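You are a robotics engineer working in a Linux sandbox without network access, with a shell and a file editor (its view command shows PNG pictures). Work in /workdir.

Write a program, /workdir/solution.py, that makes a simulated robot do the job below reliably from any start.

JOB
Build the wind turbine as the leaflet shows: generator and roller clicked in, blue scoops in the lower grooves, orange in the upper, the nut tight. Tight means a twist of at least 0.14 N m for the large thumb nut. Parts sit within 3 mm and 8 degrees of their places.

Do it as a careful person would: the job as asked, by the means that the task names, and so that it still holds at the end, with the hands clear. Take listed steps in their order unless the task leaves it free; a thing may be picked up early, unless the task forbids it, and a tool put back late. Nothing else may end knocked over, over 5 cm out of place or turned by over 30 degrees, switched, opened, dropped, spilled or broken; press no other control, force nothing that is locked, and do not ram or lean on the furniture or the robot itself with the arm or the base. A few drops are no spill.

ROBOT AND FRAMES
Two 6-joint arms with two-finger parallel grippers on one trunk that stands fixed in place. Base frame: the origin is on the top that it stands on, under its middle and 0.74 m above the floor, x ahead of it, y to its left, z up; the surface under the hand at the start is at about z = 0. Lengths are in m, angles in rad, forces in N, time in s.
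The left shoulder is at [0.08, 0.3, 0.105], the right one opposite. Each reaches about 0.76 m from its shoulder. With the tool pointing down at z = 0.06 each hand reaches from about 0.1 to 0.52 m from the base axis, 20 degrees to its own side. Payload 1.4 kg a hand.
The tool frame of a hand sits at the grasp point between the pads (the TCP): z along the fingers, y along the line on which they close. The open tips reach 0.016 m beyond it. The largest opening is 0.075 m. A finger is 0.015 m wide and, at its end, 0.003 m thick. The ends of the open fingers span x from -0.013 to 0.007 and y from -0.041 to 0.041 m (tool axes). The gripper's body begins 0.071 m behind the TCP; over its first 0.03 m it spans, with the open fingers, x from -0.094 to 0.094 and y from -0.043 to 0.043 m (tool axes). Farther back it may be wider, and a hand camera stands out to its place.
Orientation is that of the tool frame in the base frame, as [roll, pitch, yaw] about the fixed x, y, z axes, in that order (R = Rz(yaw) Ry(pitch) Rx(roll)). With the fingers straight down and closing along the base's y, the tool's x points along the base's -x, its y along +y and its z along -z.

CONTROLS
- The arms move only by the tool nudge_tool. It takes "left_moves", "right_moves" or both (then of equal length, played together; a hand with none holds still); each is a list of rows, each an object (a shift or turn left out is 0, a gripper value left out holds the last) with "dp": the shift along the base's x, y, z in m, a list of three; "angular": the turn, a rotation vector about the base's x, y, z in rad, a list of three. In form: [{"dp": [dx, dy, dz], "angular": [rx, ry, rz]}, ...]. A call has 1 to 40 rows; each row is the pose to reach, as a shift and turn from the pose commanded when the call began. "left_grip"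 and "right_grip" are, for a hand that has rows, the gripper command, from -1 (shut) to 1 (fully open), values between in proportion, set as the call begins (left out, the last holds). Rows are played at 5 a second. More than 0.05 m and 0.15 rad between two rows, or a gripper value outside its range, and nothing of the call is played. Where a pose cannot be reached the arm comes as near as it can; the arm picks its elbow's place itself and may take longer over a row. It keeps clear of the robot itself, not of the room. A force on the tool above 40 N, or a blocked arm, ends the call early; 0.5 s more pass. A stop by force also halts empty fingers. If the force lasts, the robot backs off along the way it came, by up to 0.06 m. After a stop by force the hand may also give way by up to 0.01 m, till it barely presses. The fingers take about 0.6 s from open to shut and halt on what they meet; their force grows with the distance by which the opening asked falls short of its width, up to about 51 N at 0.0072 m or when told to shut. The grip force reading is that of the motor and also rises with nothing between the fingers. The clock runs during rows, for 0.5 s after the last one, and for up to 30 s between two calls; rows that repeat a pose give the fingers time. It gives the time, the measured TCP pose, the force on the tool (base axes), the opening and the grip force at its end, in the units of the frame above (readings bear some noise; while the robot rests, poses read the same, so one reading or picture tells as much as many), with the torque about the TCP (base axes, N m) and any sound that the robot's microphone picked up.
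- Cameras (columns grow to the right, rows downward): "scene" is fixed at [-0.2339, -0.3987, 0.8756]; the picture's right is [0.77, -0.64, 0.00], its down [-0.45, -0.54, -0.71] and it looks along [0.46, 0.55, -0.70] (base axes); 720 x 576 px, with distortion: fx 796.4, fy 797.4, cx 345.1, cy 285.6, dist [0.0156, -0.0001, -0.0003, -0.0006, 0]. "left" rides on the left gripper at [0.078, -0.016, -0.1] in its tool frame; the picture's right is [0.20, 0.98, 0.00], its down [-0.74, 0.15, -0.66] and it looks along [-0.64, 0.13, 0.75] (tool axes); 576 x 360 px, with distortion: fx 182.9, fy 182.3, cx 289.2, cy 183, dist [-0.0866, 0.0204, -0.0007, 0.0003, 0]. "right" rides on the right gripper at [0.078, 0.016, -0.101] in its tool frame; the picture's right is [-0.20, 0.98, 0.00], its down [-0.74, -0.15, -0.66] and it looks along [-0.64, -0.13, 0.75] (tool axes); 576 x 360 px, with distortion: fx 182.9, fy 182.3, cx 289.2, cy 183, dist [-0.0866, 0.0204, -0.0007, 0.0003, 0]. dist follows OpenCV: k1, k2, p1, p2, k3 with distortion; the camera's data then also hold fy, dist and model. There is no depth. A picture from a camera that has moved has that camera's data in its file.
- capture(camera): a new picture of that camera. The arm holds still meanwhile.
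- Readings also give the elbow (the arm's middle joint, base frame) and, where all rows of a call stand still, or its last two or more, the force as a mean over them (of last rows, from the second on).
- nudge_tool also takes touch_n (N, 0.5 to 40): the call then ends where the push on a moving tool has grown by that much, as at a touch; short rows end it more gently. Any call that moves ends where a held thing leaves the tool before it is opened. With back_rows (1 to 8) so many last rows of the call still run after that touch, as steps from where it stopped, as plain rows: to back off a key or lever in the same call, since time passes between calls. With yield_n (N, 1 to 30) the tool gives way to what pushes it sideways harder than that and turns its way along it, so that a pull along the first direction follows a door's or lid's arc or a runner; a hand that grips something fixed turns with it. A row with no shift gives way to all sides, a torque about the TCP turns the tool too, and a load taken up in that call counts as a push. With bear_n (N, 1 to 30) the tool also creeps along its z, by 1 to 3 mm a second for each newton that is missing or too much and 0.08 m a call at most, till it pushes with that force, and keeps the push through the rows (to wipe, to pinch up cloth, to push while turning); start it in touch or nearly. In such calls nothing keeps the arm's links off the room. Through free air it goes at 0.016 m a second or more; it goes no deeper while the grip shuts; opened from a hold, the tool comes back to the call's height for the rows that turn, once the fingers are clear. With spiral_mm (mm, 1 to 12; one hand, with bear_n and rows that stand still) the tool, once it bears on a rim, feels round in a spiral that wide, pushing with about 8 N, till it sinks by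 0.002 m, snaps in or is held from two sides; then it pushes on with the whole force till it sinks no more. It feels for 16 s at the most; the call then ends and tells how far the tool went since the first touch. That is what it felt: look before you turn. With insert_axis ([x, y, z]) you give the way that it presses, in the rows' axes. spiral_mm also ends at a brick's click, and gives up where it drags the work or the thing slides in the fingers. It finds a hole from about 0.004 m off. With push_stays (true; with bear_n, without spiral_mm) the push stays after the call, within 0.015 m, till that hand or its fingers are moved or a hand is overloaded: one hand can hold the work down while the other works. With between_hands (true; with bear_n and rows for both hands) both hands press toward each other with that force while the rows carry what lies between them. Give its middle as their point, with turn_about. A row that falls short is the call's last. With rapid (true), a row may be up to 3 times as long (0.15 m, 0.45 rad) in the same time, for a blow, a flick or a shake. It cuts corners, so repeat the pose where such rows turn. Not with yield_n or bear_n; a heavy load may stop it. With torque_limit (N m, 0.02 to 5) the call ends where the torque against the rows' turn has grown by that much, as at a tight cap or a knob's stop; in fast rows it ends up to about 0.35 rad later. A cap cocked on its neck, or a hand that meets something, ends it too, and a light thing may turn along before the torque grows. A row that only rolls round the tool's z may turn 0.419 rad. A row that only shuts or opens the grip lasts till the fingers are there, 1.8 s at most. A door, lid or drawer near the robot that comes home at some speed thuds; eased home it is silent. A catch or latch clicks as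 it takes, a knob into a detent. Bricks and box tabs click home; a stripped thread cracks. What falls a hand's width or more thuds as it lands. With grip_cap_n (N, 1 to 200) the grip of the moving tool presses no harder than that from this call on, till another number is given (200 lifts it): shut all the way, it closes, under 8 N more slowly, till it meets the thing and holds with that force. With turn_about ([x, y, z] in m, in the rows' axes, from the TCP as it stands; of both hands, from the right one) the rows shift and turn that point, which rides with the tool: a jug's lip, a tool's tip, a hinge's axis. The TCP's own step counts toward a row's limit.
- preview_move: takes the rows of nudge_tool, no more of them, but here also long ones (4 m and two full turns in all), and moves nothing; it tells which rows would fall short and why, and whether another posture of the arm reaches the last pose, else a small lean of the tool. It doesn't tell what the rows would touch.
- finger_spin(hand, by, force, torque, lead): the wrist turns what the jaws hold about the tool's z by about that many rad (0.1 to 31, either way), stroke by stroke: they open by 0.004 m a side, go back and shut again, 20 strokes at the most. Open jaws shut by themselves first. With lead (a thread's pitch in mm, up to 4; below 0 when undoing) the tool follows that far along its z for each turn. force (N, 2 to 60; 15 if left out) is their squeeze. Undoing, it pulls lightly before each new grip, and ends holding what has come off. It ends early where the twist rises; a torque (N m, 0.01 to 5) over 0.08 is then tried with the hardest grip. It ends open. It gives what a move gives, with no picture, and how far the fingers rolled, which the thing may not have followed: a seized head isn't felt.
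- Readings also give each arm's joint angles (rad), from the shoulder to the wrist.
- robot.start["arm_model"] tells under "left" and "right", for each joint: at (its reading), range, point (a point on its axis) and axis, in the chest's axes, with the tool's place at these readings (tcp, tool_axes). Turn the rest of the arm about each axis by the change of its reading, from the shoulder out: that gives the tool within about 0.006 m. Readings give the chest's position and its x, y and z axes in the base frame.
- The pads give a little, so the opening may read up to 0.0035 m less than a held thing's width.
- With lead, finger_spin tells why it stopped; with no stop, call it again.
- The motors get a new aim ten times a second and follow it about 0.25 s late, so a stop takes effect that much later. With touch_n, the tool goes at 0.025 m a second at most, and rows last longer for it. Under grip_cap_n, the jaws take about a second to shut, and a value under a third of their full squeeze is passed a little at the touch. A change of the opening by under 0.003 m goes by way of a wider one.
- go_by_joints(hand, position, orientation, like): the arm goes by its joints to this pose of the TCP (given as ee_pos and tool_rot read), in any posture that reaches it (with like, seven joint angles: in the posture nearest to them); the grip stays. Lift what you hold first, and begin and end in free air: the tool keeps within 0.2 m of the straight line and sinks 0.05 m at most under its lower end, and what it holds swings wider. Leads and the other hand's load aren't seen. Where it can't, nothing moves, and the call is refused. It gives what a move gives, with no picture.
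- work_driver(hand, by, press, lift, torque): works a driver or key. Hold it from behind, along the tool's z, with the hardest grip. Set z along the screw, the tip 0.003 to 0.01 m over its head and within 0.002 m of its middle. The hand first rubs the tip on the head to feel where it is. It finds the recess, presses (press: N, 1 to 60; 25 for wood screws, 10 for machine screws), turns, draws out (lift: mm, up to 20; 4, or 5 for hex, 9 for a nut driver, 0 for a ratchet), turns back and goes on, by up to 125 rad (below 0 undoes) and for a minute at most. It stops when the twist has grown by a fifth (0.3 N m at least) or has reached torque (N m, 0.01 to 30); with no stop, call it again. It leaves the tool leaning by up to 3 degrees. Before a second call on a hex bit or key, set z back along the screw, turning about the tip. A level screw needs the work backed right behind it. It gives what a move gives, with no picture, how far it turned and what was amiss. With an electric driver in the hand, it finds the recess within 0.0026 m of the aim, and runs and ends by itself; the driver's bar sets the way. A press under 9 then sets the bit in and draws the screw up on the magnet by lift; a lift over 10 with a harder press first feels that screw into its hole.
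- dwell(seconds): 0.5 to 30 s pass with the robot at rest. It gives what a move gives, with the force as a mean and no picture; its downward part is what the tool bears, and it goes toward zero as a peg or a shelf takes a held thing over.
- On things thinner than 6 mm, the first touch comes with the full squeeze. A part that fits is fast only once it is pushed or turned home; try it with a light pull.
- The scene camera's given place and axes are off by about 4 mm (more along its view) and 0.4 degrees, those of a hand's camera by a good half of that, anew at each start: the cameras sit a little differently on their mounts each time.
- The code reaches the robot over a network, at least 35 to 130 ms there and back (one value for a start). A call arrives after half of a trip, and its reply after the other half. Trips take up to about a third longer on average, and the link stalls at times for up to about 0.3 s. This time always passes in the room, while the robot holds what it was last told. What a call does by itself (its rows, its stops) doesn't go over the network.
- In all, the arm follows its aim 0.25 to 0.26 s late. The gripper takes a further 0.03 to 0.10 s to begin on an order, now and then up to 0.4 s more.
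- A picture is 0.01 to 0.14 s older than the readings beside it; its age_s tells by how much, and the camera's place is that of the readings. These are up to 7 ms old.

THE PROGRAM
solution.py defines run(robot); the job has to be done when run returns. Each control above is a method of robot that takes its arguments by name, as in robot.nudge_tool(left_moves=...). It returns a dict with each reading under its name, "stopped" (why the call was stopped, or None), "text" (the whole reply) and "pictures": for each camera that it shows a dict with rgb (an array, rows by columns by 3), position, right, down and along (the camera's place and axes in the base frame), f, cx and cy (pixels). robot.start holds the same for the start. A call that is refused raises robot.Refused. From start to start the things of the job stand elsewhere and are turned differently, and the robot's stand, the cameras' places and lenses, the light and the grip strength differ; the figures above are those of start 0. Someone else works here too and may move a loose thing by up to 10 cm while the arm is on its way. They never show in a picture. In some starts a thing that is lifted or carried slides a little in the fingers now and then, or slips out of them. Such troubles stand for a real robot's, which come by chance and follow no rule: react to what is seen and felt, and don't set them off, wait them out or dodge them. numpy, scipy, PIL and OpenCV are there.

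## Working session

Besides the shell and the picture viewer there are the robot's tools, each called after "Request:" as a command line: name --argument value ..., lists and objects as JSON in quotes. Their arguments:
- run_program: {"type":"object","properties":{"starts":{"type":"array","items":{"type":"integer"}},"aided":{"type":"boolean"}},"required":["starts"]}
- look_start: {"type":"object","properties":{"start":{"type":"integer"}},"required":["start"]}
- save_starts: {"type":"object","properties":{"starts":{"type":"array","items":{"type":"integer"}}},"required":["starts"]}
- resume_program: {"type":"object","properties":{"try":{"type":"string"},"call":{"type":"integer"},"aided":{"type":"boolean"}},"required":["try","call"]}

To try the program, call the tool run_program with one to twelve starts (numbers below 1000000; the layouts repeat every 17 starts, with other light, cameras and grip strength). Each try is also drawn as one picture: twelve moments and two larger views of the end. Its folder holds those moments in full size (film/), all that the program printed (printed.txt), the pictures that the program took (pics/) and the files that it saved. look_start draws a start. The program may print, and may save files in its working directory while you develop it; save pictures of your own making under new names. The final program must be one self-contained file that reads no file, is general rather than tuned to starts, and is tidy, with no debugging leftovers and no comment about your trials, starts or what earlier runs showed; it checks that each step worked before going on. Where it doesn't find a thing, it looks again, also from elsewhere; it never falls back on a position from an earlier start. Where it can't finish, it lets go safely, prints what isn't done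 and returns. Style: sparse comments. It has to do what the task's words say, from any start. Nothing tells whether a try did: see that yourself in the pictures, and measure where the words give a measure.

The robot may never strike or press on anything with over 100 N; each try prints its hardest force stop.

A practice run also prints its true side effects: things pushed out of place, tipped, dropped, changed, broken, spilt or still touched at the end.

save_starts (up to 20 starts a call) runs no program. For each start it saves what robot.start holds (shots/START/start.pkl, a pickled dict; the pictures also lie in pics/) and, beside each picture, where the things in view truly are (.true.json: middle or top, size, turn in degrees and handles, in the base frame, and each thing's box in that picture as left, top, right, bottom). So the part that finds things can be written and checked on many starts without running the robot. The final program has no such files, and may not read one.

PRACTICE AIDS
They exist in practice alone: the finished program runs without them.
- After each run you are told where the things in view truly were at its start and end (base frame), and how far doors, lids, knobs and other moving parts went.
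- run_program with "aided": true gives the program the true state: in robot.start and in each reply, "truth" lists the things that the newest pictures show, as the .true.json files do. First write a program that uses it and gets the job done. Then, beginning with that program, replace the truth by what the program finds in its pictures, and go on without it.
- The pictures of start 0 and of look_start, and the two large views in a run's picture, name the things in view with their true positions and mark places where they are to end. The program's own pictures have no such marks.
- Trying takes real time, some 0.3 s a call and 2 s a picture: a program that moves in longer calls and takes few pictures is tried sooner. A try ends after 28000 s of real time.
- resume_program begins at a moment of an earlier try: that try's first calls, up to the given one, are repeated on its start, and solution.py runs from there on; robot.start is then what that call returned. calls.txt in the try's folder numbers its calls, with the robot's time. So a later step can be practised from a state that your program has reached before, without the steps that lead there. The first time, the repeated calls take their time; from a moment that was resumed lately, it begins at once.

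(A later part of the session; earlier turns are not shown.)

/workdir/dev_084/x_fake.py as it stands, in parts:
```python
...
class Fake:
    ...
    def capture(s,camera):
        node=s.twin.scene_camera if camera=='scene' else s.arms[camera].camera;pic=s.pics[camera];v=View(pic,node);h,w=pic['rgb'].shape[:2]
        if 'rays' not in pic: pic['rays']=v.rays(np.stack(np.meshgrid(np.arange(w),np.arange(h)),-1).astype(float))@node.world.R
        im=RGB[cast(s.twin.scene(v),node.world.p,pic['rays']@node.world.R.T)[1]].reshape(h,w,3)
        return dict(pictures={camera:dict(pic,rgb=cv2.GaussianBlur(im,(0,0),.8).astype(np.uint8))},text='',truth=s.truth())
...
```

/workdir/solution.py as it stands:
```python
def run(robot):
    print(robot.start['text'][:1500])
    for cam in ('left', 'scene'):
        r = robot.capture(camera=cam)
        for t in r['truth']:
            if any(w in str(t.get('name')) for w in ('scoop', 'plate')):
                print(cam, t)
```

```bash
cd /workdir; cat > stub_truth.py <<'EOF'
def run(robot):
    print([l for l in robot.start['text'].split('\n') if l.startswith('left')])
    r = robot.capture(camera='left')
    for t in r['truth']:
        if any(w in str(t.get('name')) for w in ('orange', 'plate')):
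            print(t['centre'], t['yaw'], t['tilt'], t['foot_top_z'])
EOF
cp stub_truth.py solution.py; grep -n "GROOVE" dev/*.py | head -20; cat dev/h_plan.py
```

```text
dev/b_shapes.py:211:GROOVE = upright((0.030, 0, 0.003), np.pi / 2)
dev/b_shapes.py:212:GROOVE_DEPTH = 0.006
dev/e_find.py:119:    lines = GROOVE.p + polar(arc, np.array([[17.0], [14.3], [19.7]]) * MM, GROOVE_DEPTH)
dev/i_job.py:205:            seats, self.depth = [Node(turn @ GROOVE, self.plates[-1]) for turn in turns('plate')], GROOVE_DEPTH
from g_cell import *


# --------------------------------------------------------- choosing grasps

# Width between the pads and height of the finger tips on the part (mm); squeeze (N); leans of the hand (degrees),
# the best first; and leans that are good enough to move the part on the table.
Hold = collections.namedtuple('Hold', 'width tip squeeze tilts spare_tilts')
HOLDS = {
    'generator': Hold(28, 12, 40, (0, 10, 20), (35, 50)),
    'roller': Hold(14, 2, 40, (10, 0, 20), (35, 50)),
    'bearing': Hold(22, 1, 25, (45, 40, 35), (30, 25, 10, 0)),
    'wheel': Hold(56, 1.5, 25, (45, 40, 35), (30, 25, 10, 0)),
    'plate': Hold(18, 43, 40, (37, 42, 20), (0, 55)),
    'blue': Hold(2, 42, 30, (30, 4, 40, 20, 8, 0), (50, 60)),
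    'orange': Hold(2, 42, 30, (30, 40, 20, 10, 0), (50, 60)),
    'disc': Hold(18, 4, 40, (22, 30, 38), (10, 0)),
    'nut': Hold(30, 2.5, 25, (25, 32, 40), (10, 0)),
    'scoop across': Hold(36, 36, 20, (), ()),
    'scoop endwise': Hold(52, 26, 20, (), ()),
}
PINCH = np.array([0, 0, 0.012])
Plan = collections.namedtuple('Plan', 'cost part arm grasp spot dragged', defaults=[None] * 4)


def grasp_pose(point, yaw, tilt):
    """The tool's pose that has the lowest point of the finger tips at this point of a part."""
    R = hand_rotation(yaw, tilt)
    forward_by = min(7, 1 + tilt / DEG / 7)
    return Pose(point - R @ (forward_by, 0, 16) * MM + (7 - forward_by) * MM * np.sin(tilt) * UP, R)


def grasps(kind):
    """Ways to hold a part as (cost, the tool's pose in the part's frame)."""
    hold = HOLDS[kind]
    for rank, tilt in enumerate(np.array(hold.tilts + hold.spare_tilts) * DEG):
        spare = 7 * (rank >= len(hold.tilts))
        if kind in SCOOPS:
            for arc, side in itertools.product(np.linspace(-45, 45, 7) * DEG, (-1, 1)):
                yaw = arc + side * np.pi / 2
                pinch = polar(arc, 15.4, hold.tip) + polar(yaw, 5.5 * tilt - 3.6)
                yield 0.3 * rank + arc ** 2 + spare, grasp_pose(pinch * MM, yaw, tilt)
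        else:
            for yaw in np.arange(0, 120, 15) * DEG if kind == 'plate' else (0,):
                yield 0.5 * rank + spare, grasp_pose(hold.tip * MM * UP, yaw, tilt)


def lies(part):
    return part.world.lean > 35 * DEG


def held_as(part, grasp):
    if part.kind in SCOOPS and lies(part):
        return 'scoop endwise' if abs(grasp.R[2, 1]) > 0.7 else 'scoop across'
    return part.kind


def side_grasps(part):
    """Ways to hold a lying part: across its axis and, a scoop, also by its ends."""
    pinches = [((0, 0, HOLDS[part.kind].tip + 4.5), 0)]
    if part.kind in SCOOPS:
        walls = [point for point in polar(np.array([-1.2, 0, 1.2]), 15, 26) if part.world.R[2, 0] * (point[0] - 9) > 0]
        pinches = [((4.5, 0, 40.5), 0), ((4.5, 0, 14), 0)] + [(point, np.pi / 2) for point in walls]
    for (pinch, yaw), side, tilt in itertools.product(pinches, (0, np.pi), (-40, -32, -20, 0, 25, 40, 48)):
        R = hand_rotation(heading(part.world.R[:, 2]) + yaw + side, tilt * DEG)
        if not yaw or abs(tilt) < 30:
            yield part.world.inv() @ Pose(part.world(MM * np.array(pinch)) - R @ PINCH, R)


def seated(kind, grasp):
    """The grasp once the pads have shut: they tip a scoop's curved wall a little outward."""
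    pinch = grasp(PINCH)
    tip = np.cross(unit(pinch * (1, 1, 0)), UP) * (2 * DEG if kind in SCOOPS else 0)
    return Pose(pinch, rot_exp(tip)) @ Pose(-pinch) @ grasp


def turns(kind):
    """Turns about its axis that leave a part as it was."""
    yaws = (0,) if kind in SCOOPS else THIRDS if kind == 'plate' else np.arange(0, 360, 12) * DEG
    return [upright((0, 0, 0), yaw) for yaw in yaws]


def open_gap(kind):
    return min((HOLDS[kind].width + 16) * MM, WIDEST)


def release_gap(kind):
    return (HOLDS[kind].width + 8) * MM


def hover_height(kind):
    return SHAPES[kind].height + (12 - HOLDS[kind].tip) * MM


def effort(arm, poses, rises, obstacles, gap, slack=1.0):
    """How awkward each tool pose is, taken at each of these heights above it; infinite where it can't be taken."""
    postures = [[arm.tool.angles_for(pose.raised(dz)) for dz in rises] for pose in poses]
    room = np.array([min(map(arm.tool.room, column)) for column in postures])
    costs, within = np.full(len(poses), np.inf), np.flatnonzero(room > 0.04 * slack)
    if len(within):
        free = arm.clearance([q for i in within for q in postures[i]], obstacles, gap).reshape(len(within), -1).min(1)
        twisted = np.array([[*postures[i][0][4:], 15 * poses[i].R[2, 1]] for i in within])
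        costs[within] = 0.1 / room[within] + 8 * MM / np.clip(free, MM, 0.03) + 0.15 * norm(twisted) ** 2
        costs[within] += np.where(free > 2.5 * MM * slack, [arm.dislike(poses[i]) for i in within], np.inf)
    return costs


def easiest(arm, places, holds, rises, obstacles, gap):
    """For each grasp, the least effort among these poses of the part, and the number of that pose."""
    poses = [place @ grasp for grasp in holds for place in places]
    costs = effort(arm, poses, rises, obstacles, gap).reshape(len(holds), -1)
    return costs.min(1), costs.argmin(1)


def room_at(cell, part, spots):
    """How far the part would stand from all else on each of these spots."""
    return np.min([solid.distance(thing.world.local(spots)) for thing in cell.fixtures + cell.bounds + cell.things()
                   if thing is not part for solid in thing.shape.solids], axis=0) - part.shape.radius


def free_spots(cell, part, count=10):
    """Places on the table that have room for a part and lie well within the reach of the building arm."""
    root = arm_root(cell.arms[0].hand) * (1, 1, 0)
    spots = root + polar(np.arange(-80, 81, 5)[:, None] * DEG, np.arange(0.22, 0.47, 0.03), 0.01).reshape(-1, 3)
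    room = room_at(cell, part, spots)
    merit = np.where(room > 0.015, np.minimum(room, 0.06) - 0.1 * norm(spots - cell.base.world.p), -np.inf)
    chosen = []
    while len(chosen) < count and np.isfinite(merit.max()):
        chosen.append(spots[merit.argmax()] * (1, 1, 0))
        merit[norm(spots - chosen[-1]) < 0.08] = -np.inf
    return chosen


def standing(kind, spots):
    """Different poses of a part on these spots."""
    span = 360 if kind in SCOOPS else 120 if kind == 'plate' else 1
    return [upright(spot, yaw) for spot in spots for yaw in np.arange(0, span, 30) * DEG]


def table_efforts(arm, part, poses, holds):
    """The least effort for each pose of a part on the table and each grasp, and the turn that goes with it."""
    kind, obstacles = part.kind, [thing for thing in arm.cell.obstacles() if thing is not part]
    results = [easiest(arm, [pose @ turn for turn in turns(kind)], holds,
                       np.linspace(min(pose.p[2], 5 * MM), hover_height(kind), 3), obstacles, open_gap(kind))
               for pose in poses]
    return np.array([costs for costs, _ in results]), np.array([turn for _, turn in results])


def cheapest(plans):
    return min(plans, key=lambda plan: plan.cost)


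def plan_righting(cell, part):
    """The easiest way to stand a lying part up, or else to lay it where that can be done next."""
    kind, root = part.kind, arm_root(cell.arms[0].hand)
    if kind in (*SCOOPS, 'roller') and part.world.R[:2, 2] @ (part.world.p - root)[:2] > 0:
        part.state = part.state @ Pose(part.shape.height * UP, rot_x(np.pi))
    stood = rot_y(-part.world.lean) @ rot_z(-heading(part.world.R[:, 2])) @ part.world.R
    leans = {0: 0, 90: 8} if kind in SCOOPS else {0: 0, 12: 1, 24: 3, 90: 8}
    poses, pose_costs = [part.world], [np.inf]
    for spot, lean, yaw in itertools.product(free_spots(cell, part, 6), leans, np.arange(-6, 6) * np.pi / 6):
        poses.append(resting(kind, spot, rot_z(heading(root - spot) + yaw) @ rot_y(lean * DEG) @ stood))
        pose_costs.append(leans[lean] + 2 * abs(yaw) * (lean == 90) + 2 * norm(spot - part.world.p))
    ways = list(itertools.product(cell.arms, side_grasps(part)))
    setting = (3 * MM, hover_height(kind)), [thing for thing in cell.obstacles() if thing is not part]
    efforts = np.array([effort(arm, [pose @ grasp for pose in poses], *setting, open_gap(held_as(part, grasp)))
                        + 1.5 * cell.arms.index(arm) for arm, grasp in ways])
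    lying = np.array([pose.lean > 35 * DEG for pose in poses])
    onward = (efforts + np.where(lying, np.inf, efforts + pose_costs).min(1, keepdims=True)).min(0)
    totals = efforts[:, :1] + efforts + pose_costs + np.where(lying, onward, 0)
    way, end = np.unravel_index(totals.argmin(), totals.shape)
    return Plan(totals.min(), part, *ways[way], poses[end])


def plan_relay(arm, part, poses, onward_costs):
    """The easiest way for an arm to move a standing part to one of these poses."""
    own_costs, holds = zip(*grasps(part.kind))
    (costs,), (turn,) = table_efforts(arm, part, [part.world], holds)
    if not poses or np.isinf(costs.min()):
        return Plan(np.inf, part)
    firsts = np.argsort(costs + 0.3 * np.minimum(own_costs, 2))[:3]
    totals = table_efforts(arm, part, poses, [holds[i] for i in firsts])[0] + costs[firsts]
    totals += (onward_costs + 2 * norm([pose.p - part.world.p for pose in poses]))[:, None]
    spot, first = np.unravel_index(totals.argmin(), totals.shape)
    return Plan(totals.min(), part, arm, turns(part.kind)[turn[firsts[first]]] @ holds[firsts[first]], poses[spot])


def plan_clearing(cell, part):
    """The easiest way to take a close neighbour away from a part that is hemmed in."""
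    plans, middle = [Plan(np.inf, part)], part.world(part.shape.middle)
    for other in cell.loose:
        between = norm(other.world.p - middle) - other.shape.radius
        if other is not part and not lies(other) and between < 0.08:
            spots = [s for s in free_spots(cell, other) if norm(s - middle) > other.shape.radius + 0.1]
            plans += [plan_relay(arm, other, standing(other.kind, spots), 100 * between) for arm in cell.arms]
    return cheapest(plans)


def plan_dragging(cell, part):
    """The easiest way to draw a part that the fingers can't get round by its bore to where it has more room."""
    ways, stages = polar(np.arange(24) * np.pi / 12, 1), np.linspace(0, 0.045, 4)
    rooms = np.array([room_at(cell, part, part.world.p + 0.01 * UP + far * ways) for far in stages])
    gains = np.where(rooms.min(0) >= np.minimum(rooms[0], 3 * MM), rooms[-1] - rooms[0], 0)
    if part.kind not in ('bearing', 'wheel', 'nut') or has_fallen(part) or gains.max() < 5 * MM:
        return Plan(np.inf, part)
    path = [part.world.shifted(far * ways[gains.argmax()]) for far in stages]
    hooks = [turn @ grasp_pose((part.shape.height - 3 * MM) * UP, 0, tilt * DEG)
             for turn in turns(part.kind) for tilt in (25, 35, 45)]
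    setting = (0, hover_height(part.kind)), [thing for thing in cell.obstacles() if thing is not part], 0
    costs = np.sum([[effort(arm, [pose @ hook for hook in hooks], *setting) for arm in cell.arms] for pose in path], 0)
    arm, hook = np.unravel_index(costs.argmin(), costs.shape)
    return Plan(costs.min(), part, cell.arms[arm], hooks[hook], path[-1], True)


def plan_fetch(cell, kind, holds, later_costs):
    """The easiest way to get a part into the building hand: at once, or by way of a spot on the table."""
    builder, plans, finals = cell.arms[0], [], np.argsort(later_costs)[:2]
    parts = [part for part in cell.loose if part.kind == kind]
    for part in parts:
        if lies(part):
            return plan_righting(cell, part)
        (costs,), (turn,) = table_efforts(builder, part, [part.world], holds)
        best = np.argmin(costs + later_costs)
        plans.append(Plan((costs + later_costs)[best], part, builder, turns(kind)[turn[best]] @ holds[best]))
    for (arm, detour), part in itertools.product(zip(cell.arms, (3, 6)), parts):
        if cheapest(plans).cost < later_costs.min() + detour + 1.5:
            break
        poses = standing(kind, free_spots(cell, part))
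        if poses:
            onward = table_efforts(builder, part, poses, [holds[i] for i in finals])[0] + later_costs[finals]
            plans.append(plan_relay(arm, part, poses, onward.min(1) + detour))
    return cheapest(plans)
```

Request:
resume_program --try "084_start8004" --call 555 --aided true

```text
start 8004: the program ran to its end; ended at 640 s after 1 calls; force stops 0; side effects: turbine scoop10 is still touched; picture: runs/086_start8004/film.png
truly, at the start (base frame, m): ball bearing middle [0.418, -0.199, 0.004], turned -91.0 degrees; drive wheel middle [0.239, 0.244, 0.007], turned 17.0 degrees; rotor plate middle [0.413, 0.257, 0.028], turned -92.0 degrees; blue scoop middle [0.076, -0.03, 0.026], turned -94.0 degrees; blue scoop middle [0.131, -0.001, 0.026], turned -60.0 degrees; blue scoop middle [0.232, -0.066, 0.026], turned -56.0 degrees; rotor plate middle [0.421, 0.119, 0.028], turned -90.0 degrees; orange scoop middle [0.336, -0.106, 0.026], turned -120.0 degrees; orange scoop middle [0.222, 0.05, 0.026], turned -149.0 degrees; orange scoop middle [0.204, 0.128, 0.026], turned 99.0 degrees; rotor disc middle [0.222, 0.364, 0.007], turned 26.0 degrees; generator middle [0.07, 0.077, 0.018], turned -138.0 degrees; drive roller middle [0.155, 0.212, 0.006], turned 68.0 degrees; large thumb nut middle [0.434, -0.077, 0.008], turned 84.0 degrees; solar battery middle [0.421, -0.268, 0.011], turned 90.0 degrees; axle keeper middle [0.345, -0.31, 0.005], turned -90.0 degrees
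truly, at the end (base frame, m): rotor plate middle [0.295, 0.125, 0.142], turned -149.0 degrees; blue scoop middle [0.305, 0.095, 0.086], turned -89.0 degrees; blue scoop middle [0.264, 0.131, 0.086], turned 151.0 degrees; rotor plate middle [0.295, 0.125, 0.086], turned -89.0 degrees; orange scoop middle [0.324, 0.117, 0.161], turned -31.0 degrees; orange scoop middle [0.274, 0.102, 0.142], turned -149.0 degrees; orange scoop middle [0.285, 0.155, 0.142], turned 91.0 degrees; rotor disc middle [0.222, 0.364, 0.007], turned 26.0 degrees; generator middle [0.295, 0.09, 0.034], turned 174.0 degrees; large thumb nut middle [0.434, -0.077, 0.008], turned 84.0 degrees; turbine leaflet middle [0.594, 0.11, 0.133], turned -90.0 degrees; buggy chassis middle [0.405, -0.56, 0.028], turned -90.0 degrees; roof panel middle [0.435, -0.738, 0.014], turned -90.0 degrees; wheel axle middle [0.235, -0.28, 0.022], turned -90.0 degrees; buggy leaflet middle [0.594, -0.56, 0.133], turned -90.0 degrees; bumper middle [0.345, -0.255, 0.007], turned -90.0 degrees
['left_ee_pos: [0.3247, 0.1343, 0.1927]', 'left_tool_rot: [3.051, 0.203, 3.096]', 'left_contact_force: [-6.6, 3.8, -4.5]', 'left_wrist_torque: [0.03, -0.1, 0.03]', 'left_finger_gap: 0.0037', 'left_grip_force: 29.7', 'left_joint angles: [0.585, 0.222, 0.0, 1.288, 1.504, 1.752, 0.538]', 'left_elbow: [0.1252, 0.257, 0.3628]', "left joints allow a turn about the tool's z of: [2.793, -1.571]"]
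[0.295, 0.125, 0.142] -149.0 1 [0.113, 0.17]
[0.295, 0.125, 0.086] -89.0 0 [0.057, 0.114]
[0.324, 0.117, 0.161] -31.0 6 [0.133, 0.189]
[0.274, 0.102, 0.142] -149.0 1 [0.116, 0.169]
[0.285, 0.155, 0.142] 91.0 1 [0.116, 0.168]
```

```bash
cd /workdir; cp tmp/built_084.py solution.py; grep -H -A3 "^slid \(orange\|blue\)" runs/0[4-8]*/v.txt | grep -v "sink" | cut -c1-190 | head -90; ls runs/084_start8004/pics | sed -n '200,330p' | tr '\n' ' ' | cut -c1-1500; cat runs/084_start8004/pics/590_left.json
```

```text
runs/043_start115/v.txt:slid blue 2.2 13.4 [ 0.66  0.13  0.06 -0.1   0.86  1.94]
runs/043_start115/v.txt-[333] blue lined off 0.1 0.6 13 | err -0.8 0.5 0.4 | foot 73 tilt 1 (0.5) | F 5.6 -3.8 2.5
runs/043_start115/v.txt-[351] blue entered off 0.7 -1 -0.4 | err -0.4 -0.9 -1 | foot 60 tilt 1 (1.1) | F -5.8 3.8 -3
--
runs/043_start117/v.txt:slid blue 4.7 8.1 [ 2.81  1.29  2.5  -1.53  0.32 -0.02]
runs/043_start117/v.txt-  [285 t392.1] look (393, 472) 0.6s ODD orange(1 -0 0 -0.4)
runs/043_start117/v.txt-  [285] found orange [504.  90.] (-1.8 -2.3 0 -25.2)
runs/043_start117/v.txt-[285] blue lined off -0.4 0.2 12.6 | err -0.3 0.1 -0.2 | foot 73 tilt 0 (0.0) | F 1.3 -0.1 -0.3
--
runs/046_start137/v.txt:slid orange 8.3 13.3 [-3.12  1.29  1.01  0.79 -3.23  4.5 ]
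runs/046_start137/v.txt-[440] orange lined off 1 0.8 13.5 | err 0.4 0.6 -0.4 | foot 129 tilt 2 (0.9) | F -4.5 2.6 -4.2
runs/046_start137/v.txt-[458] orange entered off 1.1 -0.3 -1.1 | err 0.5 -0.7 -1.1 | foot 116 tilt 1 (0.5) | F 2.2 -2.6 9
--
runs/046_start145/v.txt:slid orange 0.7 5.7 [ 3.14 -2.36  3.49 -3.74 -0.19 -8.06]
runs/046_start145/v.txt-  [608 t799.4] look (411, 502) 0.9s ODD blue(0.9 -5.6 0.4 -0.4)
runs/046_start145/v.txt-[609] orange lined off 1.7 -1.9 16.2 | err -1.5 -0.3 0.6 | foot 132 tilt 1 (1.0) | F -0.2 -0.8 -2.1
--
runs/049_start137/v.txt:slid orange 6.6 16.6 [-2.95 -0.31  0.96  3.33 -3.14  5.11]
runs/049_start137/v.txt-[475] orange lined off -0.5 1.2 13.4 | err 0 -0.3 -0.4 | foot 130 tilt 0 (0.2) | F -2.9 2 -3
runs/049_start137/v.txt-[490] orange entered off 0.6 0.1 -0.4 | err 0.4 -0.7 -0.3 | foot 116 tilt 1 (0.5) | F 2.4 -4 7.5
--
runs/050_start154/v.txt:slid orange 5.1 9.6 [-3.14 -0.06 -0.31  3.34 -2.57  5.64]
runs/050_start154/v.txt-[574] orange lined off -0.6 0.1 11.2 | err -0.7 -0.1 0.4 | foot 127 tilt 0 (0.4) | F -1.3 -0.4 0
runs/050_start154/v.txt-[588] orange entered off 0.4 -0.3 -0 | err -0.8 -0.4 0.1 | foot 116 tilt 1 (0.3) | F -4.1 3.6 1
--
runs/052_start161/v.txt:slid blue 1.9 8.1 [-0.94 -0.46  3.59  0.52 -1.59  2.03]
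runs/052_start161/v.txt-[472] blue lined off -0.5 0 11.9 | err -0.6 -2.5 -0.7 | foot 73 tilt 179 (0.1) | F -4.4 2 -2.8
runs/052_start161/v.txt-[482] blue entered off -0.4 0.9 4.5 | err -0.2 -1.7 -1.1 | foot 65 tilt 178 (0.5) | F 5.5 -2 4.9
--
runs/052_start164/v.txt:slid blue 12.6 18.8 [-0.9  -0.73  1.48  3.02 -1.65  1.9 ]
runs/052_start164/v.txt-  [299 t400.4] heard: thud
runs/052_start164/v.txt-The test drop 302 blue from 24 62 137 to 12 160 11 tilt 90
runs/052_start164/v.txt-Trying again: the blue slipped out of the fingers.
--
runs/052_start166/v.txt:slid orange 7.4 13.4 [-0.94 -0.13 -0.79 -2.53 -0.08 -2.16]
runs/052_start166/v.txt-  [672 t831.2] look (0, 0) 0.6s ODD orange(2.7 4 2.3 -0.8 tilt 2/2.0)
runs/052_start166/v.txt-plan orange 1.4 left [218. -39.] tilt 30 arc -14 spot None
--
runs/052_start169/v.txt:slid orange 15.3 21.5 [-0.07  0.21  0.03 -0.03 -0.01  0.39]
runs/052_start169/v.txt-[585] orange lined off -1.1 -0.1 11.8 | err -0.2 -0.1 0.1 | foot 127 tilt 0 (0.3) | F -4.1 -1.3 -4
runs/052_start169/v.txt-[602] orange entered off 0.7 -0.1 0.5 | err -0.6 -1.3 -0.2 | foot 116 tilt 1 (0.7) | F -5.8 -1.5 -0.8
--
runs/063_start185/v.txt:slid blue 7.6 17.8 [ 3.96  0.29  2.67 -1.73  0.65 -2.33]
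runs/063_start185/v.txt-[346] blue lined off -1.3 -1.4 11.9 | err -1.6 -2.7 1.1 | foot 70 tilt 2 (0.5) | F 4.4 -4.3 2
runs/063_start185/v.txt-[356] blue entered off 3.3 0.4 6.9 | err -1.3 -3.3 0.1 | foot 66 tilt 2 (1.4) | F -4.3 2.7 0.3
--
runs/063_start185/v.txt:slid blue 13.0 19.0 [ 3.34 -1.36  1.02  1.61  3.98  0.34]
runs/063_start185/v.txt-[657] blue lined off -0.4 -0.2 11.7 | err 0.5 0.1 -0.7 | foot 73 tilt 1 (0.5) | F 5.7 0.8 2.1
runs/063_start185/v.txt-[668] blue entered off 0.6 0.3 4.6 | err 0.4 0.5 -0.9 | foot 66 tilt 1 (0.8) | F -1.5 -0.3 3.1
--
runs/063_start191/v.txt:slid orange 15.7 22.0 [ 2.35 -0.61 -0.42  2.03  2.85  0.81]
runs/063_start191/v.txt-  [614 t823.1] look (691, 804) 2.0s ODD generator(3.6 3.2 0) plate(3.7 3.2 -0.9 -2) blue(2.6 3.6 -0.2 -1.2)
runs/063_start191/v.txt-  [626 t837.0] look (456, 519) 2.4s ODD plate(3.5 3.3 -0.9 -1.8)
--
runs/069_start213/v.txt:slid orange 0.68 0.96 [ 0.6  2.4 -1.8 -3.2  1.7  0.4]
runs/069_start213/v.txt-[592] orange seen off 0.7 0 0.5 | err -0.4 0.2 0.1 | foot 115 tilt 3 (2.7) | F -4.2 4.7 0.1
runs/069_start213/v.txt-let go orange False [-0.12  0.32  1.22 -1.07  0.87 -0.67]
runs/069_start213/v.txt-[597] done orange est -25.3 -15.5 117.3 lean 1.3 0.7 | err -0 0.1 0.2 | z 117 169 yaw -149.0 tilt 0
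--
runs/069_start214/v.txt:slid orange 0.57 0.92 [-4.9  1.3 -4.  -3.7 -1.9 -3.8]
runs/069_start214/v.txt:slid orange 0.63 0.96 [-2.6  0.   1.3 -0.2 -3.2 -0.1]
runs/069_start214/v.txt-[595] orange lined off 0.8 1 14.1 | err -0.2 -0.7 0.2 | foot 131 tilt 1 (0.8) | F -3.2 2.7 -4.1
runs/069_start214/v.txt-[613] orange entered off 1 0.3 -1 | err 0.2 -0.7 0.2 | foot 116 tilt 0 (0.7) | F 3.5 -2.1 7.5
--
runs/069_start215/v.txt:slid orange 0.76 0.98 [ 2.4 -0.6 -0.7 -1.3  2.6 -2.2]
runs/069_start215/v.txt:slid orange 0.68 0.98 [ 3.7 -0.9 -1.2  1.1  3.1 -1. ]
runs/069_start215/v.txt-[535] orange lined off -1.9 -0.3 12 | err -1.1 1.6 1.4 | foot 127 tilt 1 (0.1) | F 3.4 -0.5 3.4
runs/069_start215/v.txt-[545] orange entered off 2.5 -2.5 6.9 | err -0.9 -0 1.1 | foot 122 tilt 1 (1.3) | F -3.3 0.6 -2.4
--
runs/069_start218/v.txt:slid orange 0.54 1.0 [-2.9 -0.1  2.7  0.5 -4.5  0.6]
runs/069_start218/v.txt-[560] orange lined off -0.3 0.4 13.6 | err -0.1 0.6 0.6 | foot 129 tilt 1 (0.7) | F -2.3 3.2 -4
runs/069_start218/v.txt-[576] orange entered off -0.1 -0.4 -0.1 | err 0.4 -0.4 -0 | foot 116 tilt 0 (0.4) | F -5.1 2.3 1.3
--
runs/069_start220/v.txt:slid blue 0.58 0.96 [ 0.2 -1.7  0.2  2.1  0.3 -0.1]
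runs/069_start220/v.txt-[481] blue seen off 0.7 -1.5 -0.5 | err 0.6 -0.3 -1.4 | foot 61 tilt 0 (1.7) | F -6.7 -4.1 -2.5
runs/069_start220/v.txt-let go blue False [ 0.18  0.11  0.14  0.87 -0.32  0.08]
runs/069_start220/v.txt-[486] done blue est 25.3 16.6 60.5 lean -0.9 -0.4 | err -0.1 -0 -0.6 | z 61 113 yaw 32.0 tilt 0
--
runs/069_start222/v.txt:slid blue 0.62 0.86 [-0.6 -2.8  0.8  3.5 -0.7 -0.2]
runs/069_start222/v.txt-[317] blue seen off 2 -1.7 1 | err 1.8 -1.2 -0.4 | foot 60 tilt 1 (5.1) | F 0 1.4 1
runs/069_start222/v.txt-let go blue False [ 0.04  0.04 -0.07 -0.15  0.67  0.83]
runs/069_start222/v.txt-[322] done blue est 25.8 15.8 60.3 lean -0.5 -0.6 | err 0.6 0.1 -0.6 | z 61 113 yaw 33.0 tilt 0
--
runs/072_start224/v.txt:slid orange 0.59 0.86 [ 0.5  2.3 -1.  -2.3  1.   1.1]
runs/072_start224/v.txt-[745] orange seen off -0.1 -0.2 -0.4 | err -0.2 -0.2 -0.2 | foot 116 tilt 2 (2.0) | F -2.6 5.9 -3.1
runs/072_start224/v.txt-let go orange False [ 0.06 -0.34  0.73 -0.22  0.22  1.52]
runs/072_start224/v.txt-[750] done orange est -25.8 -15.9 117.2 lean 0.2 0.2 | err 0.2 0.6 0.2 | z 117 169 yaw -148.0 tilt 0
--
runs/072_start225/v.txt:slid orange 0.49 0.97 [-1.1 -0.1  1.8 12.9 -2.9 15.5]
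runs/072_start225/v.txt-  [776 t862.2] look (455, 515) 1.4s ODD generator(6.8 -0.3 -0.1) plate(6.9 -0.5 -0.8 -0.2) plate(7.1 -0.7 -0.7 -0.5)
435_left.png 443_left.json 443_left.png 445_left.json 445_left.png 446_scene.json 446_scene.png 448_left.json 448_left.png 475_left.json 475_left.png 476_scene.json 476_scene.png 479_left.json 479_left.png 480_scene.json 480_scene.png 484_left.json 484_left.png 492_left.json 492_left.png 494_left.json 494_left.png 495_scene.json 495_scene.png 496_left.json 496_left.png 498_left.json 498_left.png 517_left.json 517_left.png 521_left.json 521_left.png 522_scene.json 522_scene.png 525_left.json 525_left.png 526_scene.json 526_scene.png 530_left.json 530_left.png 537_left.json 537_left.png 539_left.json 539_left.png 540_scene.json 540_scene.png 541_left.json 541_left.png 543_left.json 543_left.png 562_left.json 562_left.png 566_left.json 566_left.png 567_scene.json 567_scene.png 570_left.json 570_left.png 571_scene.json 571_scene.png 575_left.json 575_left.png 584_left.json 584_left.png 586_left.json 586_left.png 587_scene.json 587_scene.png 588_left.json 588_left.png 590_left.json 590_left.png 607_left.json 607_left.png 611_left.json 611_left.png 612_scene.json 612_scene.png 614_left.json 614_left.png 615_scene.json 615_scene.png 616_left.json 616_left.png 617_scene.json 617_scene.png 620_left.json 620_left.png 621_scene.json 621_scene.png 624_left.json 624_left.png 625_scene.json 625_scene.png 629_left.json 629_left.png 630_scene.json 630_scene.png 634_left.json 634_left.png 635_scene.json 635_scene.png 638_left.json 638_left.png 639_scene.json 639_scene.png 643_left.json 643_le
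{"position": [0.2178, 0.1118, 0.2536], "right": [-0.1909, 0.9811, 0.0298], "down": [0.4988, 0.0708, 0.8638], "along": [0.8454, 0.1798, -0.5029], "f": 182.9, "cx": 289.2, "cy": 183.0, "fy": 182.3, "dist": [-0.0866, 0.0204, -0.0007, 0.0003, 0], "model": "radial", "age_s": 0.025}
```

```bash
cd /workdir; cat dev/c_vision.py; cat dev/x_util.py
```

```text
from b_shapes import *


# ------------------------------------------------------------------ vision

def twists_about(points, axes):
    """Motions (shift at the origin, turn) of unit turns about these axes, one a column."""
    return np.hstack([np.cross(points, axes), axes]).T


class Node:
    """A frame within its parent's frame; one of a kind has that kind's shape."""

    def __init__(self, pose, parent=None, kind=None):
        self.state, self.parent, self.kind, self.shape = pose, parent, kind, SHAPES.get(kind)

    @property
    def world(self):
        return self.parent.world @ self.state if self.parent else self.state

    def chain(self):
        return [self] + (self.parent.chain() if self.parent else [])

    def correct(self, state, step):
        self.state = state.plus(step)

    def twists(self):
        axes = self.parent.world.R if self.parent else np.eye(3)
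        return np.hstack([np.vstack([axes, 0 * axes]), twists_about(self.world.p, axes.T)])


def doubt(xy, z=0.01, lean=0.01, yaw=0.01):
    """Covariance of a pose from standard deviations in mm and degrees."""
    return np.diag(np.square([xy * MM, xy * MM, z * MM, lean * DEG, lean * DEG, yaw * DEG]))


def camera_pose(picture):
    u, _, vt = np.linalg.svd(np.array([picture['right'], picture['down'], picture['along']]).T)
    return Pose(picture['position'], u @ vt)


class View:
    """A white-balanced picture in opponent colours, with its lens and its camera's frame."""

    def __init__(self, picture, node):
        self.node = node
        self.focal = np.array([picture['f'], picture.get('fy', picture['f'])])
        self.centre = np.array([picture['cx'], picture['cy']])
        self.dist = np.array(picture.get('dist', np.zeros(5)), float)
        rgb = np.asarray(picture['rgb'], np.float32)
        coarse = cv2.resize(rgb, None, fx=0.125, fy=0.125, interpolation=cv2.INTER_AREA).reshape(-1, 3)
        coarse = coarse[coarse.mean(1) >= 0.7 * np.percentile(coarse.mean(1), 70)]
        tint = np.median(coarse / (coarse.mean(1, keepdims=True) + 1e-3), axis=0)
        self.image = cv2.transform(rgb, OPPONENT * np.float32(140 / np.median(coarse.mean(1)) / tint))
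        self.limits = np.array(rgb.shape[1::-1]) - 1

    def project(self, points):
        q = self.node.world.local(points)
        z = np.maximum(q[..., 2], 0.3 * norm(q) + 1e-9)
        x, y = q[..., 0] / z, q[..., 1] / z
        k1, k2, p1, p2, k3 = self.dist
        rr = x * x + y * y
        k = 1 + rr * (k1 + rr * (k2 + rr * k3))
        return np.stack([x * k + 2 * p1 * x * y + p2 * (rr + 2 * x * x),
                         y * k + p1 * (rr + 2 * y * y) + 2 * p2 * x * y], -1) * self.focal + self.centre

    def rays(self, pixels):
        flat = cv2.undistortPointsIter(((pixels - self.centre) / self.focal).reshape(-1, 1, 2), np.eye(3), self.dist,
                                       None, None, (cv2.TERM_CRITERIA_COUNT, 12, 0))[:, 0]
        return unit(np.c_[flat, np.ones(len(flat))]) @ self.node.world.R.T

    def inside(self, pixels, margin=2.0):
        return np.all((pixels >= margin) & (pixels <= self.limits - margin), axis=-1)

    def scale(self, point):
        """Length that one pixel covers at this point."""
        return max(self.node.world.local(point)[2], 0.03) / self.focal[0]


def sample(image, pixels, method=cv2.INTER_LINEAR):
    flat = np.asarray(pixels, np.float32).reshape(-1, 2)
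    padded = np.zeros((len(flat) // 1024 + 1, 1024, 2), np.float32)
    padded.reshape(-1, 2)[:len(flat)] = flat
    values = cv2.remap(image, padded, None, method, borderMode=cv2.BORDER_REPLICATE)
    return values.reshape(-1, *image.shape[2:])[:len(flat)].reshape(pixels.shape[:-1] + image.shape[2:])


def cast(things, eye, rays):
    """Distance to the first of the things that each ray meets, and the paint there."""
    depth, paint = np.full(len(rays), np.inf), np.zeros(len(rays), int)
    for thing in things:
        pose = thing.world
        middle = pose(thing.shape.middle) - eye
        along = np.maximum(rays @ middle, 0)
        near = np.flatnonzero(middle @ middle - along ** 2 < thing.shape.size ** 2)
        own_eye, own_rays = pose.local(eye), rays[near] @ pose.R
        for solid in thing.shape.solids if len(near) else ():
            t = solid.depth(own_eye, own_rays)
            closer = t < depth[near]
            depth[near[closer]], paint[near[closer]] = t[closer], solid.paint
    return depth, paint


EDGE_NOISE = 0.5


class Outline:
    """The visible edges of a thing in a view, each with the likeliest steps in colour across it."""

    def __init__(self, view, thing, scene, reach):
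        self.view, self.thing, self.count, self.found = view, thing, 0, 0
        self.in_hand = view.node.parent and thing.parent is view.node.parent
        pose, eye = thing.world, view.node.world.p
        step = 3 * view.scale(pose(thing.shape.middle))
        curves = [c for solid in thing.shape.solids for c in solid.curves(pose.local(eye), step)]
        if not curves:
            return
        points, tangents, outs = (np.vstack(part) for part in zip(*curves))
        pixels = view.project(pose(points))
        keep = np.flatnonzero(view.inside(pixels, 3))
        sight = pose(points[keep] + 0.2 * MM * outs[keep]) - eye
        keep = keep[cast(scene, eye, unit(sight))[0] > norm(sight) - 0.1 * MM]
        if not len(keep):
            return
        pixels = pixels[keep]
        along = unit(view.project(pose(points[keep] + 0.1 * MM * tangents[keep])) - pixels)
        across = along[:, ::-1] * (1, -1)
        paints = cast(scene, eye, view.rays(np.vstack([pixels - across, pixels + across])))[1].reshape(2, -1)
        change = SHADES[paints[1]] - SHADES[paints[0]]
        coloured = norm(change[:, 1:]) > 20
        shiny = (paints == PAINT['steel']).any(0) & (np.abs(change[:, 0]) < 65) & ~coloured
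        good = (paints[0] != paints[1]) & (coloured | shiny | (np.abs(change[:, 0]) > 30))
        good &= (paints != PAINT['unknown']).all(0)
        good &= (paints != PAINT['print']).all(0) | (paints == PAINT['black']).any(0)
        if not good.any():
            return
        change[shiny, 0] = 45
        # Coloured things are told by their hue, as their own shadows would pass for steps in brightness.
        probe = change * np.where(coloured[:, None], (0.25 if self.in_hand else 0.01, 1, 1), (1, 0, 0))
        probe = (probe / np.maximum(np.sum(probe * change, 1, keepdims=True), 1))[good]
        self.index = keep[good]
        self.points, self.across, self.count = points[keep[good]], across[good], int(good.sum())
        beside = view.project(pose(self.points + MM * outs[keep[good]])) - pixels[good]
        self.outward = np.sign(np.sum(beside * self.across, 1))
        offsets = np.arange(-reach - 1, reach + 1.01, 0.5)
        grid = pixels[good, None] + offsets[:, None] * self.across[:, None]
        strip = sample(view.image, np.array([grid + k * along[good, None] for k in (-1, 0, 1)]), cv2.INTER_CUBIC)
        strip = strip.mean(0)
        dimmed_by = SHADES[paints[:, good], 0].min(0) / np.maximum(strip[..., 0].min(1), 1) * coloured[good]
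        # Hues beyond the expected two are cut off: from grey to orange is the same step as from blue to grey.
        low, high = np.einsum('snc,nc->sn', SHADES[paints[:, good], 1:], probe[:, 1:])[..., None]
        hue = np.clip(np.einsum('nkc,nc->nk', strip[..., 1:], probe[:, 1:]),
                      low - np.abs(low) - 0.15, high + np.abs(high) + 0.15)
        profile = (hue + strip[..., 0] * probe[:, :1]) * np.clip(dimmed_by, 1, 2.2)[:, None]
        slope = (profile[:, 3:] + profile[:, 2:-1] - profile[:, 1:-2] - profile[:, :-3]) / 2
        slope = np.where(shiny[good, None], np.abs(slope), slope)
        before, here, after = slope[:, :-2], slope[:, 1:-1], slope[:, 2:]
        strength = np.where((here >= before) & (here > after) & (here > 0.06), here, 0)
        where = offsets[2:-3] + 0.25 + 0.25 * (after - before) / np.maximum(2 * here - before - after, 1e-6)
        best = np.argsort(-strength, axis=1)[:, :3]
        strength = np.take_along_axis(strength, best, 1)
        self.contrast, self.strength = strength, strength / np.maximum(strength[:, :1], 0.2)
        self.steps = np.take_along_axis(where, best, 1) + np.sum(pixels[good] * self.across, 1, keepdims=True)

    def misfit(self, slack):
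        """Misses (pixels), their weights, and their gradients for a motion of the thing."""
        points = self.thing.world(self.points)
        seen = np.sum(self.view.project(points + 1e-5 * np.eye(4, 3)[:, None]) * self.across, -1)
        misses = seen[3][:, None] - self.steps
        trust = self.strength ** 2 / (1 + (misses / slack) ** 2) ** 2
        rows, pick = np.arange(self.count), trust.argmax(1)
        self.miss, self.weight = misses[rows, pick], trust[rows, pick]
        self.found = int(np.sum((np.abs(self.miss) < 1.0) & (self.weight > 0)))
        self.evidence = np.sum(np.minimum(self.contrast[rows, pick], 0.3) / (1 + (self.miss / 0.8) ** 4))
        gradient = (seen[:3] - seen[3]).T / 1e-5
        return self.miss, self.weight, np.hstack([gradient, np.cross(points, gradient)])

    def information(self, slack):
        """Normal equations for a motion of the thing against the camera; the last column is their right side."""
        miss, weight, gradient = self.misfit(slack)
        J = np.hstack([gradient, miss[:, None], self.across, self.outward[:, None]])
        A = J.T @ (J * weight[:, None]) / EDGE_NOISE ** 2
        # A whole outline may lie a little off or look a little too wide; that is eliminated here.
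        bias = np.square((0.3, 0.3, 0.6) if self.in_hand else (0.15, 0.15, 0.15))
        return A[:6, :7] - A[:6, 7:] @ np.linalg.solve(A[7:, 7:] + np.diag(1 / bias), A[7:, :7])


def matched(outlines, thing=None):
    """How many edge points were found, and how many should show."""
    own = [o for o in outlines if thing is None or o.thing is thing]
    return sum(o.found for o in own), sum(o.count for o in own)


def agrees(outlines, thing, share):
    """Whether this share of the thing's edges was found, or too little of it shows to tell."""
    found, count = matched(outlines, thing)
    return count < 10 or found >= share * count


class Belief:
    """One Gaussian over the errors of many frames."""

    def __init__(self):
        self.slots, self.cov = {}, np.zeros((0, 0))

    def assume(self, node, cov):
        if node not in self.slots:
            self.slots[node] = slice(len(self.cov), len(self.cov) + len(cov))
            self.cov = np.pad(self.cov, (0, len(cov)))
        self.cov[self.slots[node]] = self.cov[:, self.slots[node]] = 0
        return self.loosen(node, cov)

    def loosen(self, node, cov):
        if node.kind in ROUND:
            spin = np.r_[0, 0, 0, node.state.R[:, 2]]
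            cov = (np.eye(6) - np.outer(spin, spin)) @ cov @ (np.eye(6) - np.outer(spin, spin))
        self.cov[self.slots[node], self.slots[node]] += cov
        return self

    def forget_all_but(self, things, kinds):
        """Drops the frames of these kinds that are no longer among the things."""
        kept = {node: slot for node, slot in self.slots.items() if node.kind not in kinds or node in things}
        index = np.r_[tuple(kept.values())]
        self.cov = self.cov[np.ix_(index, index)]
        self.slots = {node: slice(*np.searchsorted(index, (slot.start, slot.stop))) for node, slot in kept.items()}

    def fade(self, node, keep, variance):
        """Keeps a share of each of the node's errors and makes the rest unknown again."""
        self.cov[self.slots[node]] *= keep[:, None]
        self.cov[:, self.slots[node]] *= keep
        self.loosen(node, np.diag(variance * (1 - keep ** 2)))
        node.correct(node.state * keep, 0)

    def attach(self, node, parent, keep):
        """Makes the node ride with a new parent. The matrix keep maps its errors to those that remain."""
        motion = self.twists(node) - self.twists(parent)
        node.state, node.parent = parent.world.inv() @ node.world, parent
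        change = np.eye(len(self.cov))
        change[self.slots[node]] = keep @ np.linalg.solve(node.twists(), motion)
        self.cov = change @ self.cov @ change.T
        return self

    def snapshot(self):
        return {node: node.state for node in self.slots}, self.cov.copy()

    def restore(self, snapshot):
        self.apply(snapshot[0], np.zeros(len(self.cov)))
        self.cov = snapshot[1].copy()

    def apply(self, states, step):
        for node, slot in self.slots.items():
            node.correct(states[node], step[slot])

    def twists(self, node):
        T = np.zeros((6, len(self.cov)))
        for link in node.chain():
            if link in self.slots:
                T[:, self.slots[link]] = link.twists()
        return T

    def fit(self, sightings, reaches, guess=0):
        """Moves the frames till the outlines match. A sighting is (view, things to match, all that may hide them)."""
        states, prior = self.snapshot()
        step, outlines = np.zeros(len(prior)) + guess, []
        self.apply(states, step)
        for reach in reaches:
            outlines = [Outline(view, thing, scene, reach) for view, things, scene in sightings for thing in things]
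            outlines = [o for o in outlines if o.count]
            for slack in (0.7, 0.45, 0.3):
                H, g = np.zeros_like(prior), np.zeros(len(prior))
                for outline in outlines:
                    A = outline.information(max(slack * reach, 0.9))
                    T = self.twists(outline.thing) - self.twists(outline.view.node)
                    H += T.T @ A[:, :6] @ T
                    g += T.T @ A[:, 6]
                cov = np.linalg.solve(np.eye(len(prior)) + prior @ H, prior)
                self.cov, step = (cov + cov.T) / 2, cov @ (H @ step - g)
                self.apply(states, step)
        return outlines
import sys,pickle,time
sys.path.insert(0,'/workdir/dev')
from c_vision import *
from x_sheet import sheet
np.set_printoptions(precision=2,suppress=True,linewidth=200)
KIND={'ball bearing':'bearing','drive wheel':'wheel','rotor plate':'plate','blue scoop':'blue','orange scoop':'orange','rotor disc':'disc','generator':'generator','drive roller':'roller','large thumb nut':'nut'}
def true_pose(t):
    k=KIND[t['name']];yaw=t['yaw']*DEG;p=np.array([*t['centre'][:2],t['foot_top_z'][0]])
    if k in('blue','orange'):
        yaw+=np.pi/2;p=p-polar(yaw,.009)
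    return upright(p,yaw)
def true_nodes(truth):
    out=[]
    for t in truth:
        if t['name'] in KIND:
            k=KIND[t['name']];out.append(Node(true_pose(t),None,k))
    return out
def read_pose(r,h): return Pose(r[h+'_ee_pos'],Rotation.from_euler('xyz',r[h+'_tool_rot']).as_matrix())
def rgb_of(view): return np.clip(cv2.transform(view.image,np.linalg.inv(OPPONENT)),0,255).astype(np.uint8)
def overlay(view,outlines,z=2,crop=None):
    im=rgb_of(view);x0=y0=0
    if crop is not None:
        x0,y0,x1,y1=[int(v) for v in crop];x0=max(x0,0);y0=max(y0,0);im=im[y0:y1,x0:x1]
    im=cv2.resize(im,None,fx=z,fy=z,interpolation=cv2.INTER_CUBIC)
    for o in outlines:
        if o.view is not view or not o.count: continue
        miss,w,_=o.misfit(1);pts=o.thing.world(o.points)
        for p,m,ww in zip((view.project(pts)-(x0,y0)+.5)*z-.5,miss,w):
            if abs(p).max()<1e4: cv2.circle(im,(int(p[0]*16),int(p[1]*16)),12,(0,255,0) if abs(m)<1 and ww>0 else (255,0,255),-1,cv2.LINE_AA,4)
    return im

def masked(view,scene,im=None):
    im=rgb_of(view) if im is None else im
    h,w=im.shape[:2];px=np.stack(np.meshgrid(np.arange(w),np.arange(h)),-1).reshape(-1,2).astype(float)
    m=(cast(scene,view.node.world.p,view.rays(px))[1].reshape(h,w)==PAINT['unknown']).astype(np.uint8)
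    im[cv2.morphologyEx(m,cv2.MORPH_GRADIENT,np.ones((2,2)))>0]=(255,255,0);return im
import json
SH={0:(.345,.125),1:(.345,.175),2:(.345,.275),3:(.295,.025),4:(.295,.075),5:(.345,.075),6:(.345,.175),7:(.345,.125),8:(.345,.225),9:(.345,.075),10:(.295,.125),11:(.345,.175),12:(.345,.175),13:(.345,.175),14:(.295,.125),15:(.345,.275),16:(.345,.475)}
SAVED=list(range(34))+[50,67,84]
def load_start(i):
    d=pickle.load(open(f'/workdir/shots/{i}/start.pkl','rb'));tr={}
    for j in [k for k in SAVED if k%17==i%17]:
        for c in ('scene','left','right'):
            for t in json.load(open(f'/workdir/shots/{j}/pics/000_{c}.true.json'))['things']:
                if t['name'] in KIND and not any(n==t['name'] and norm(np.array(p)-t['centre'])<.005 for n,p in tr): tr[(t['name'],tuple(t['centre']))]=t
    return d,true_nodes(tr.values()),Node(upright([*SH[i%17],0],-np.pi/2),None,'base')
def gripper_nodes(tool,gap): return [Node(Pose((0,s*gap/2,0)),tool,k) for s,k in ((1,'finger+'),(-1,'finger-'),(0,'palm'))]
```

Request:
save_starts --starts '[8004]'

```text
shots/8004: start.pkl, pics/000_scene.true.json, pics/000_right.true.json, pics/000_left.true.json
```

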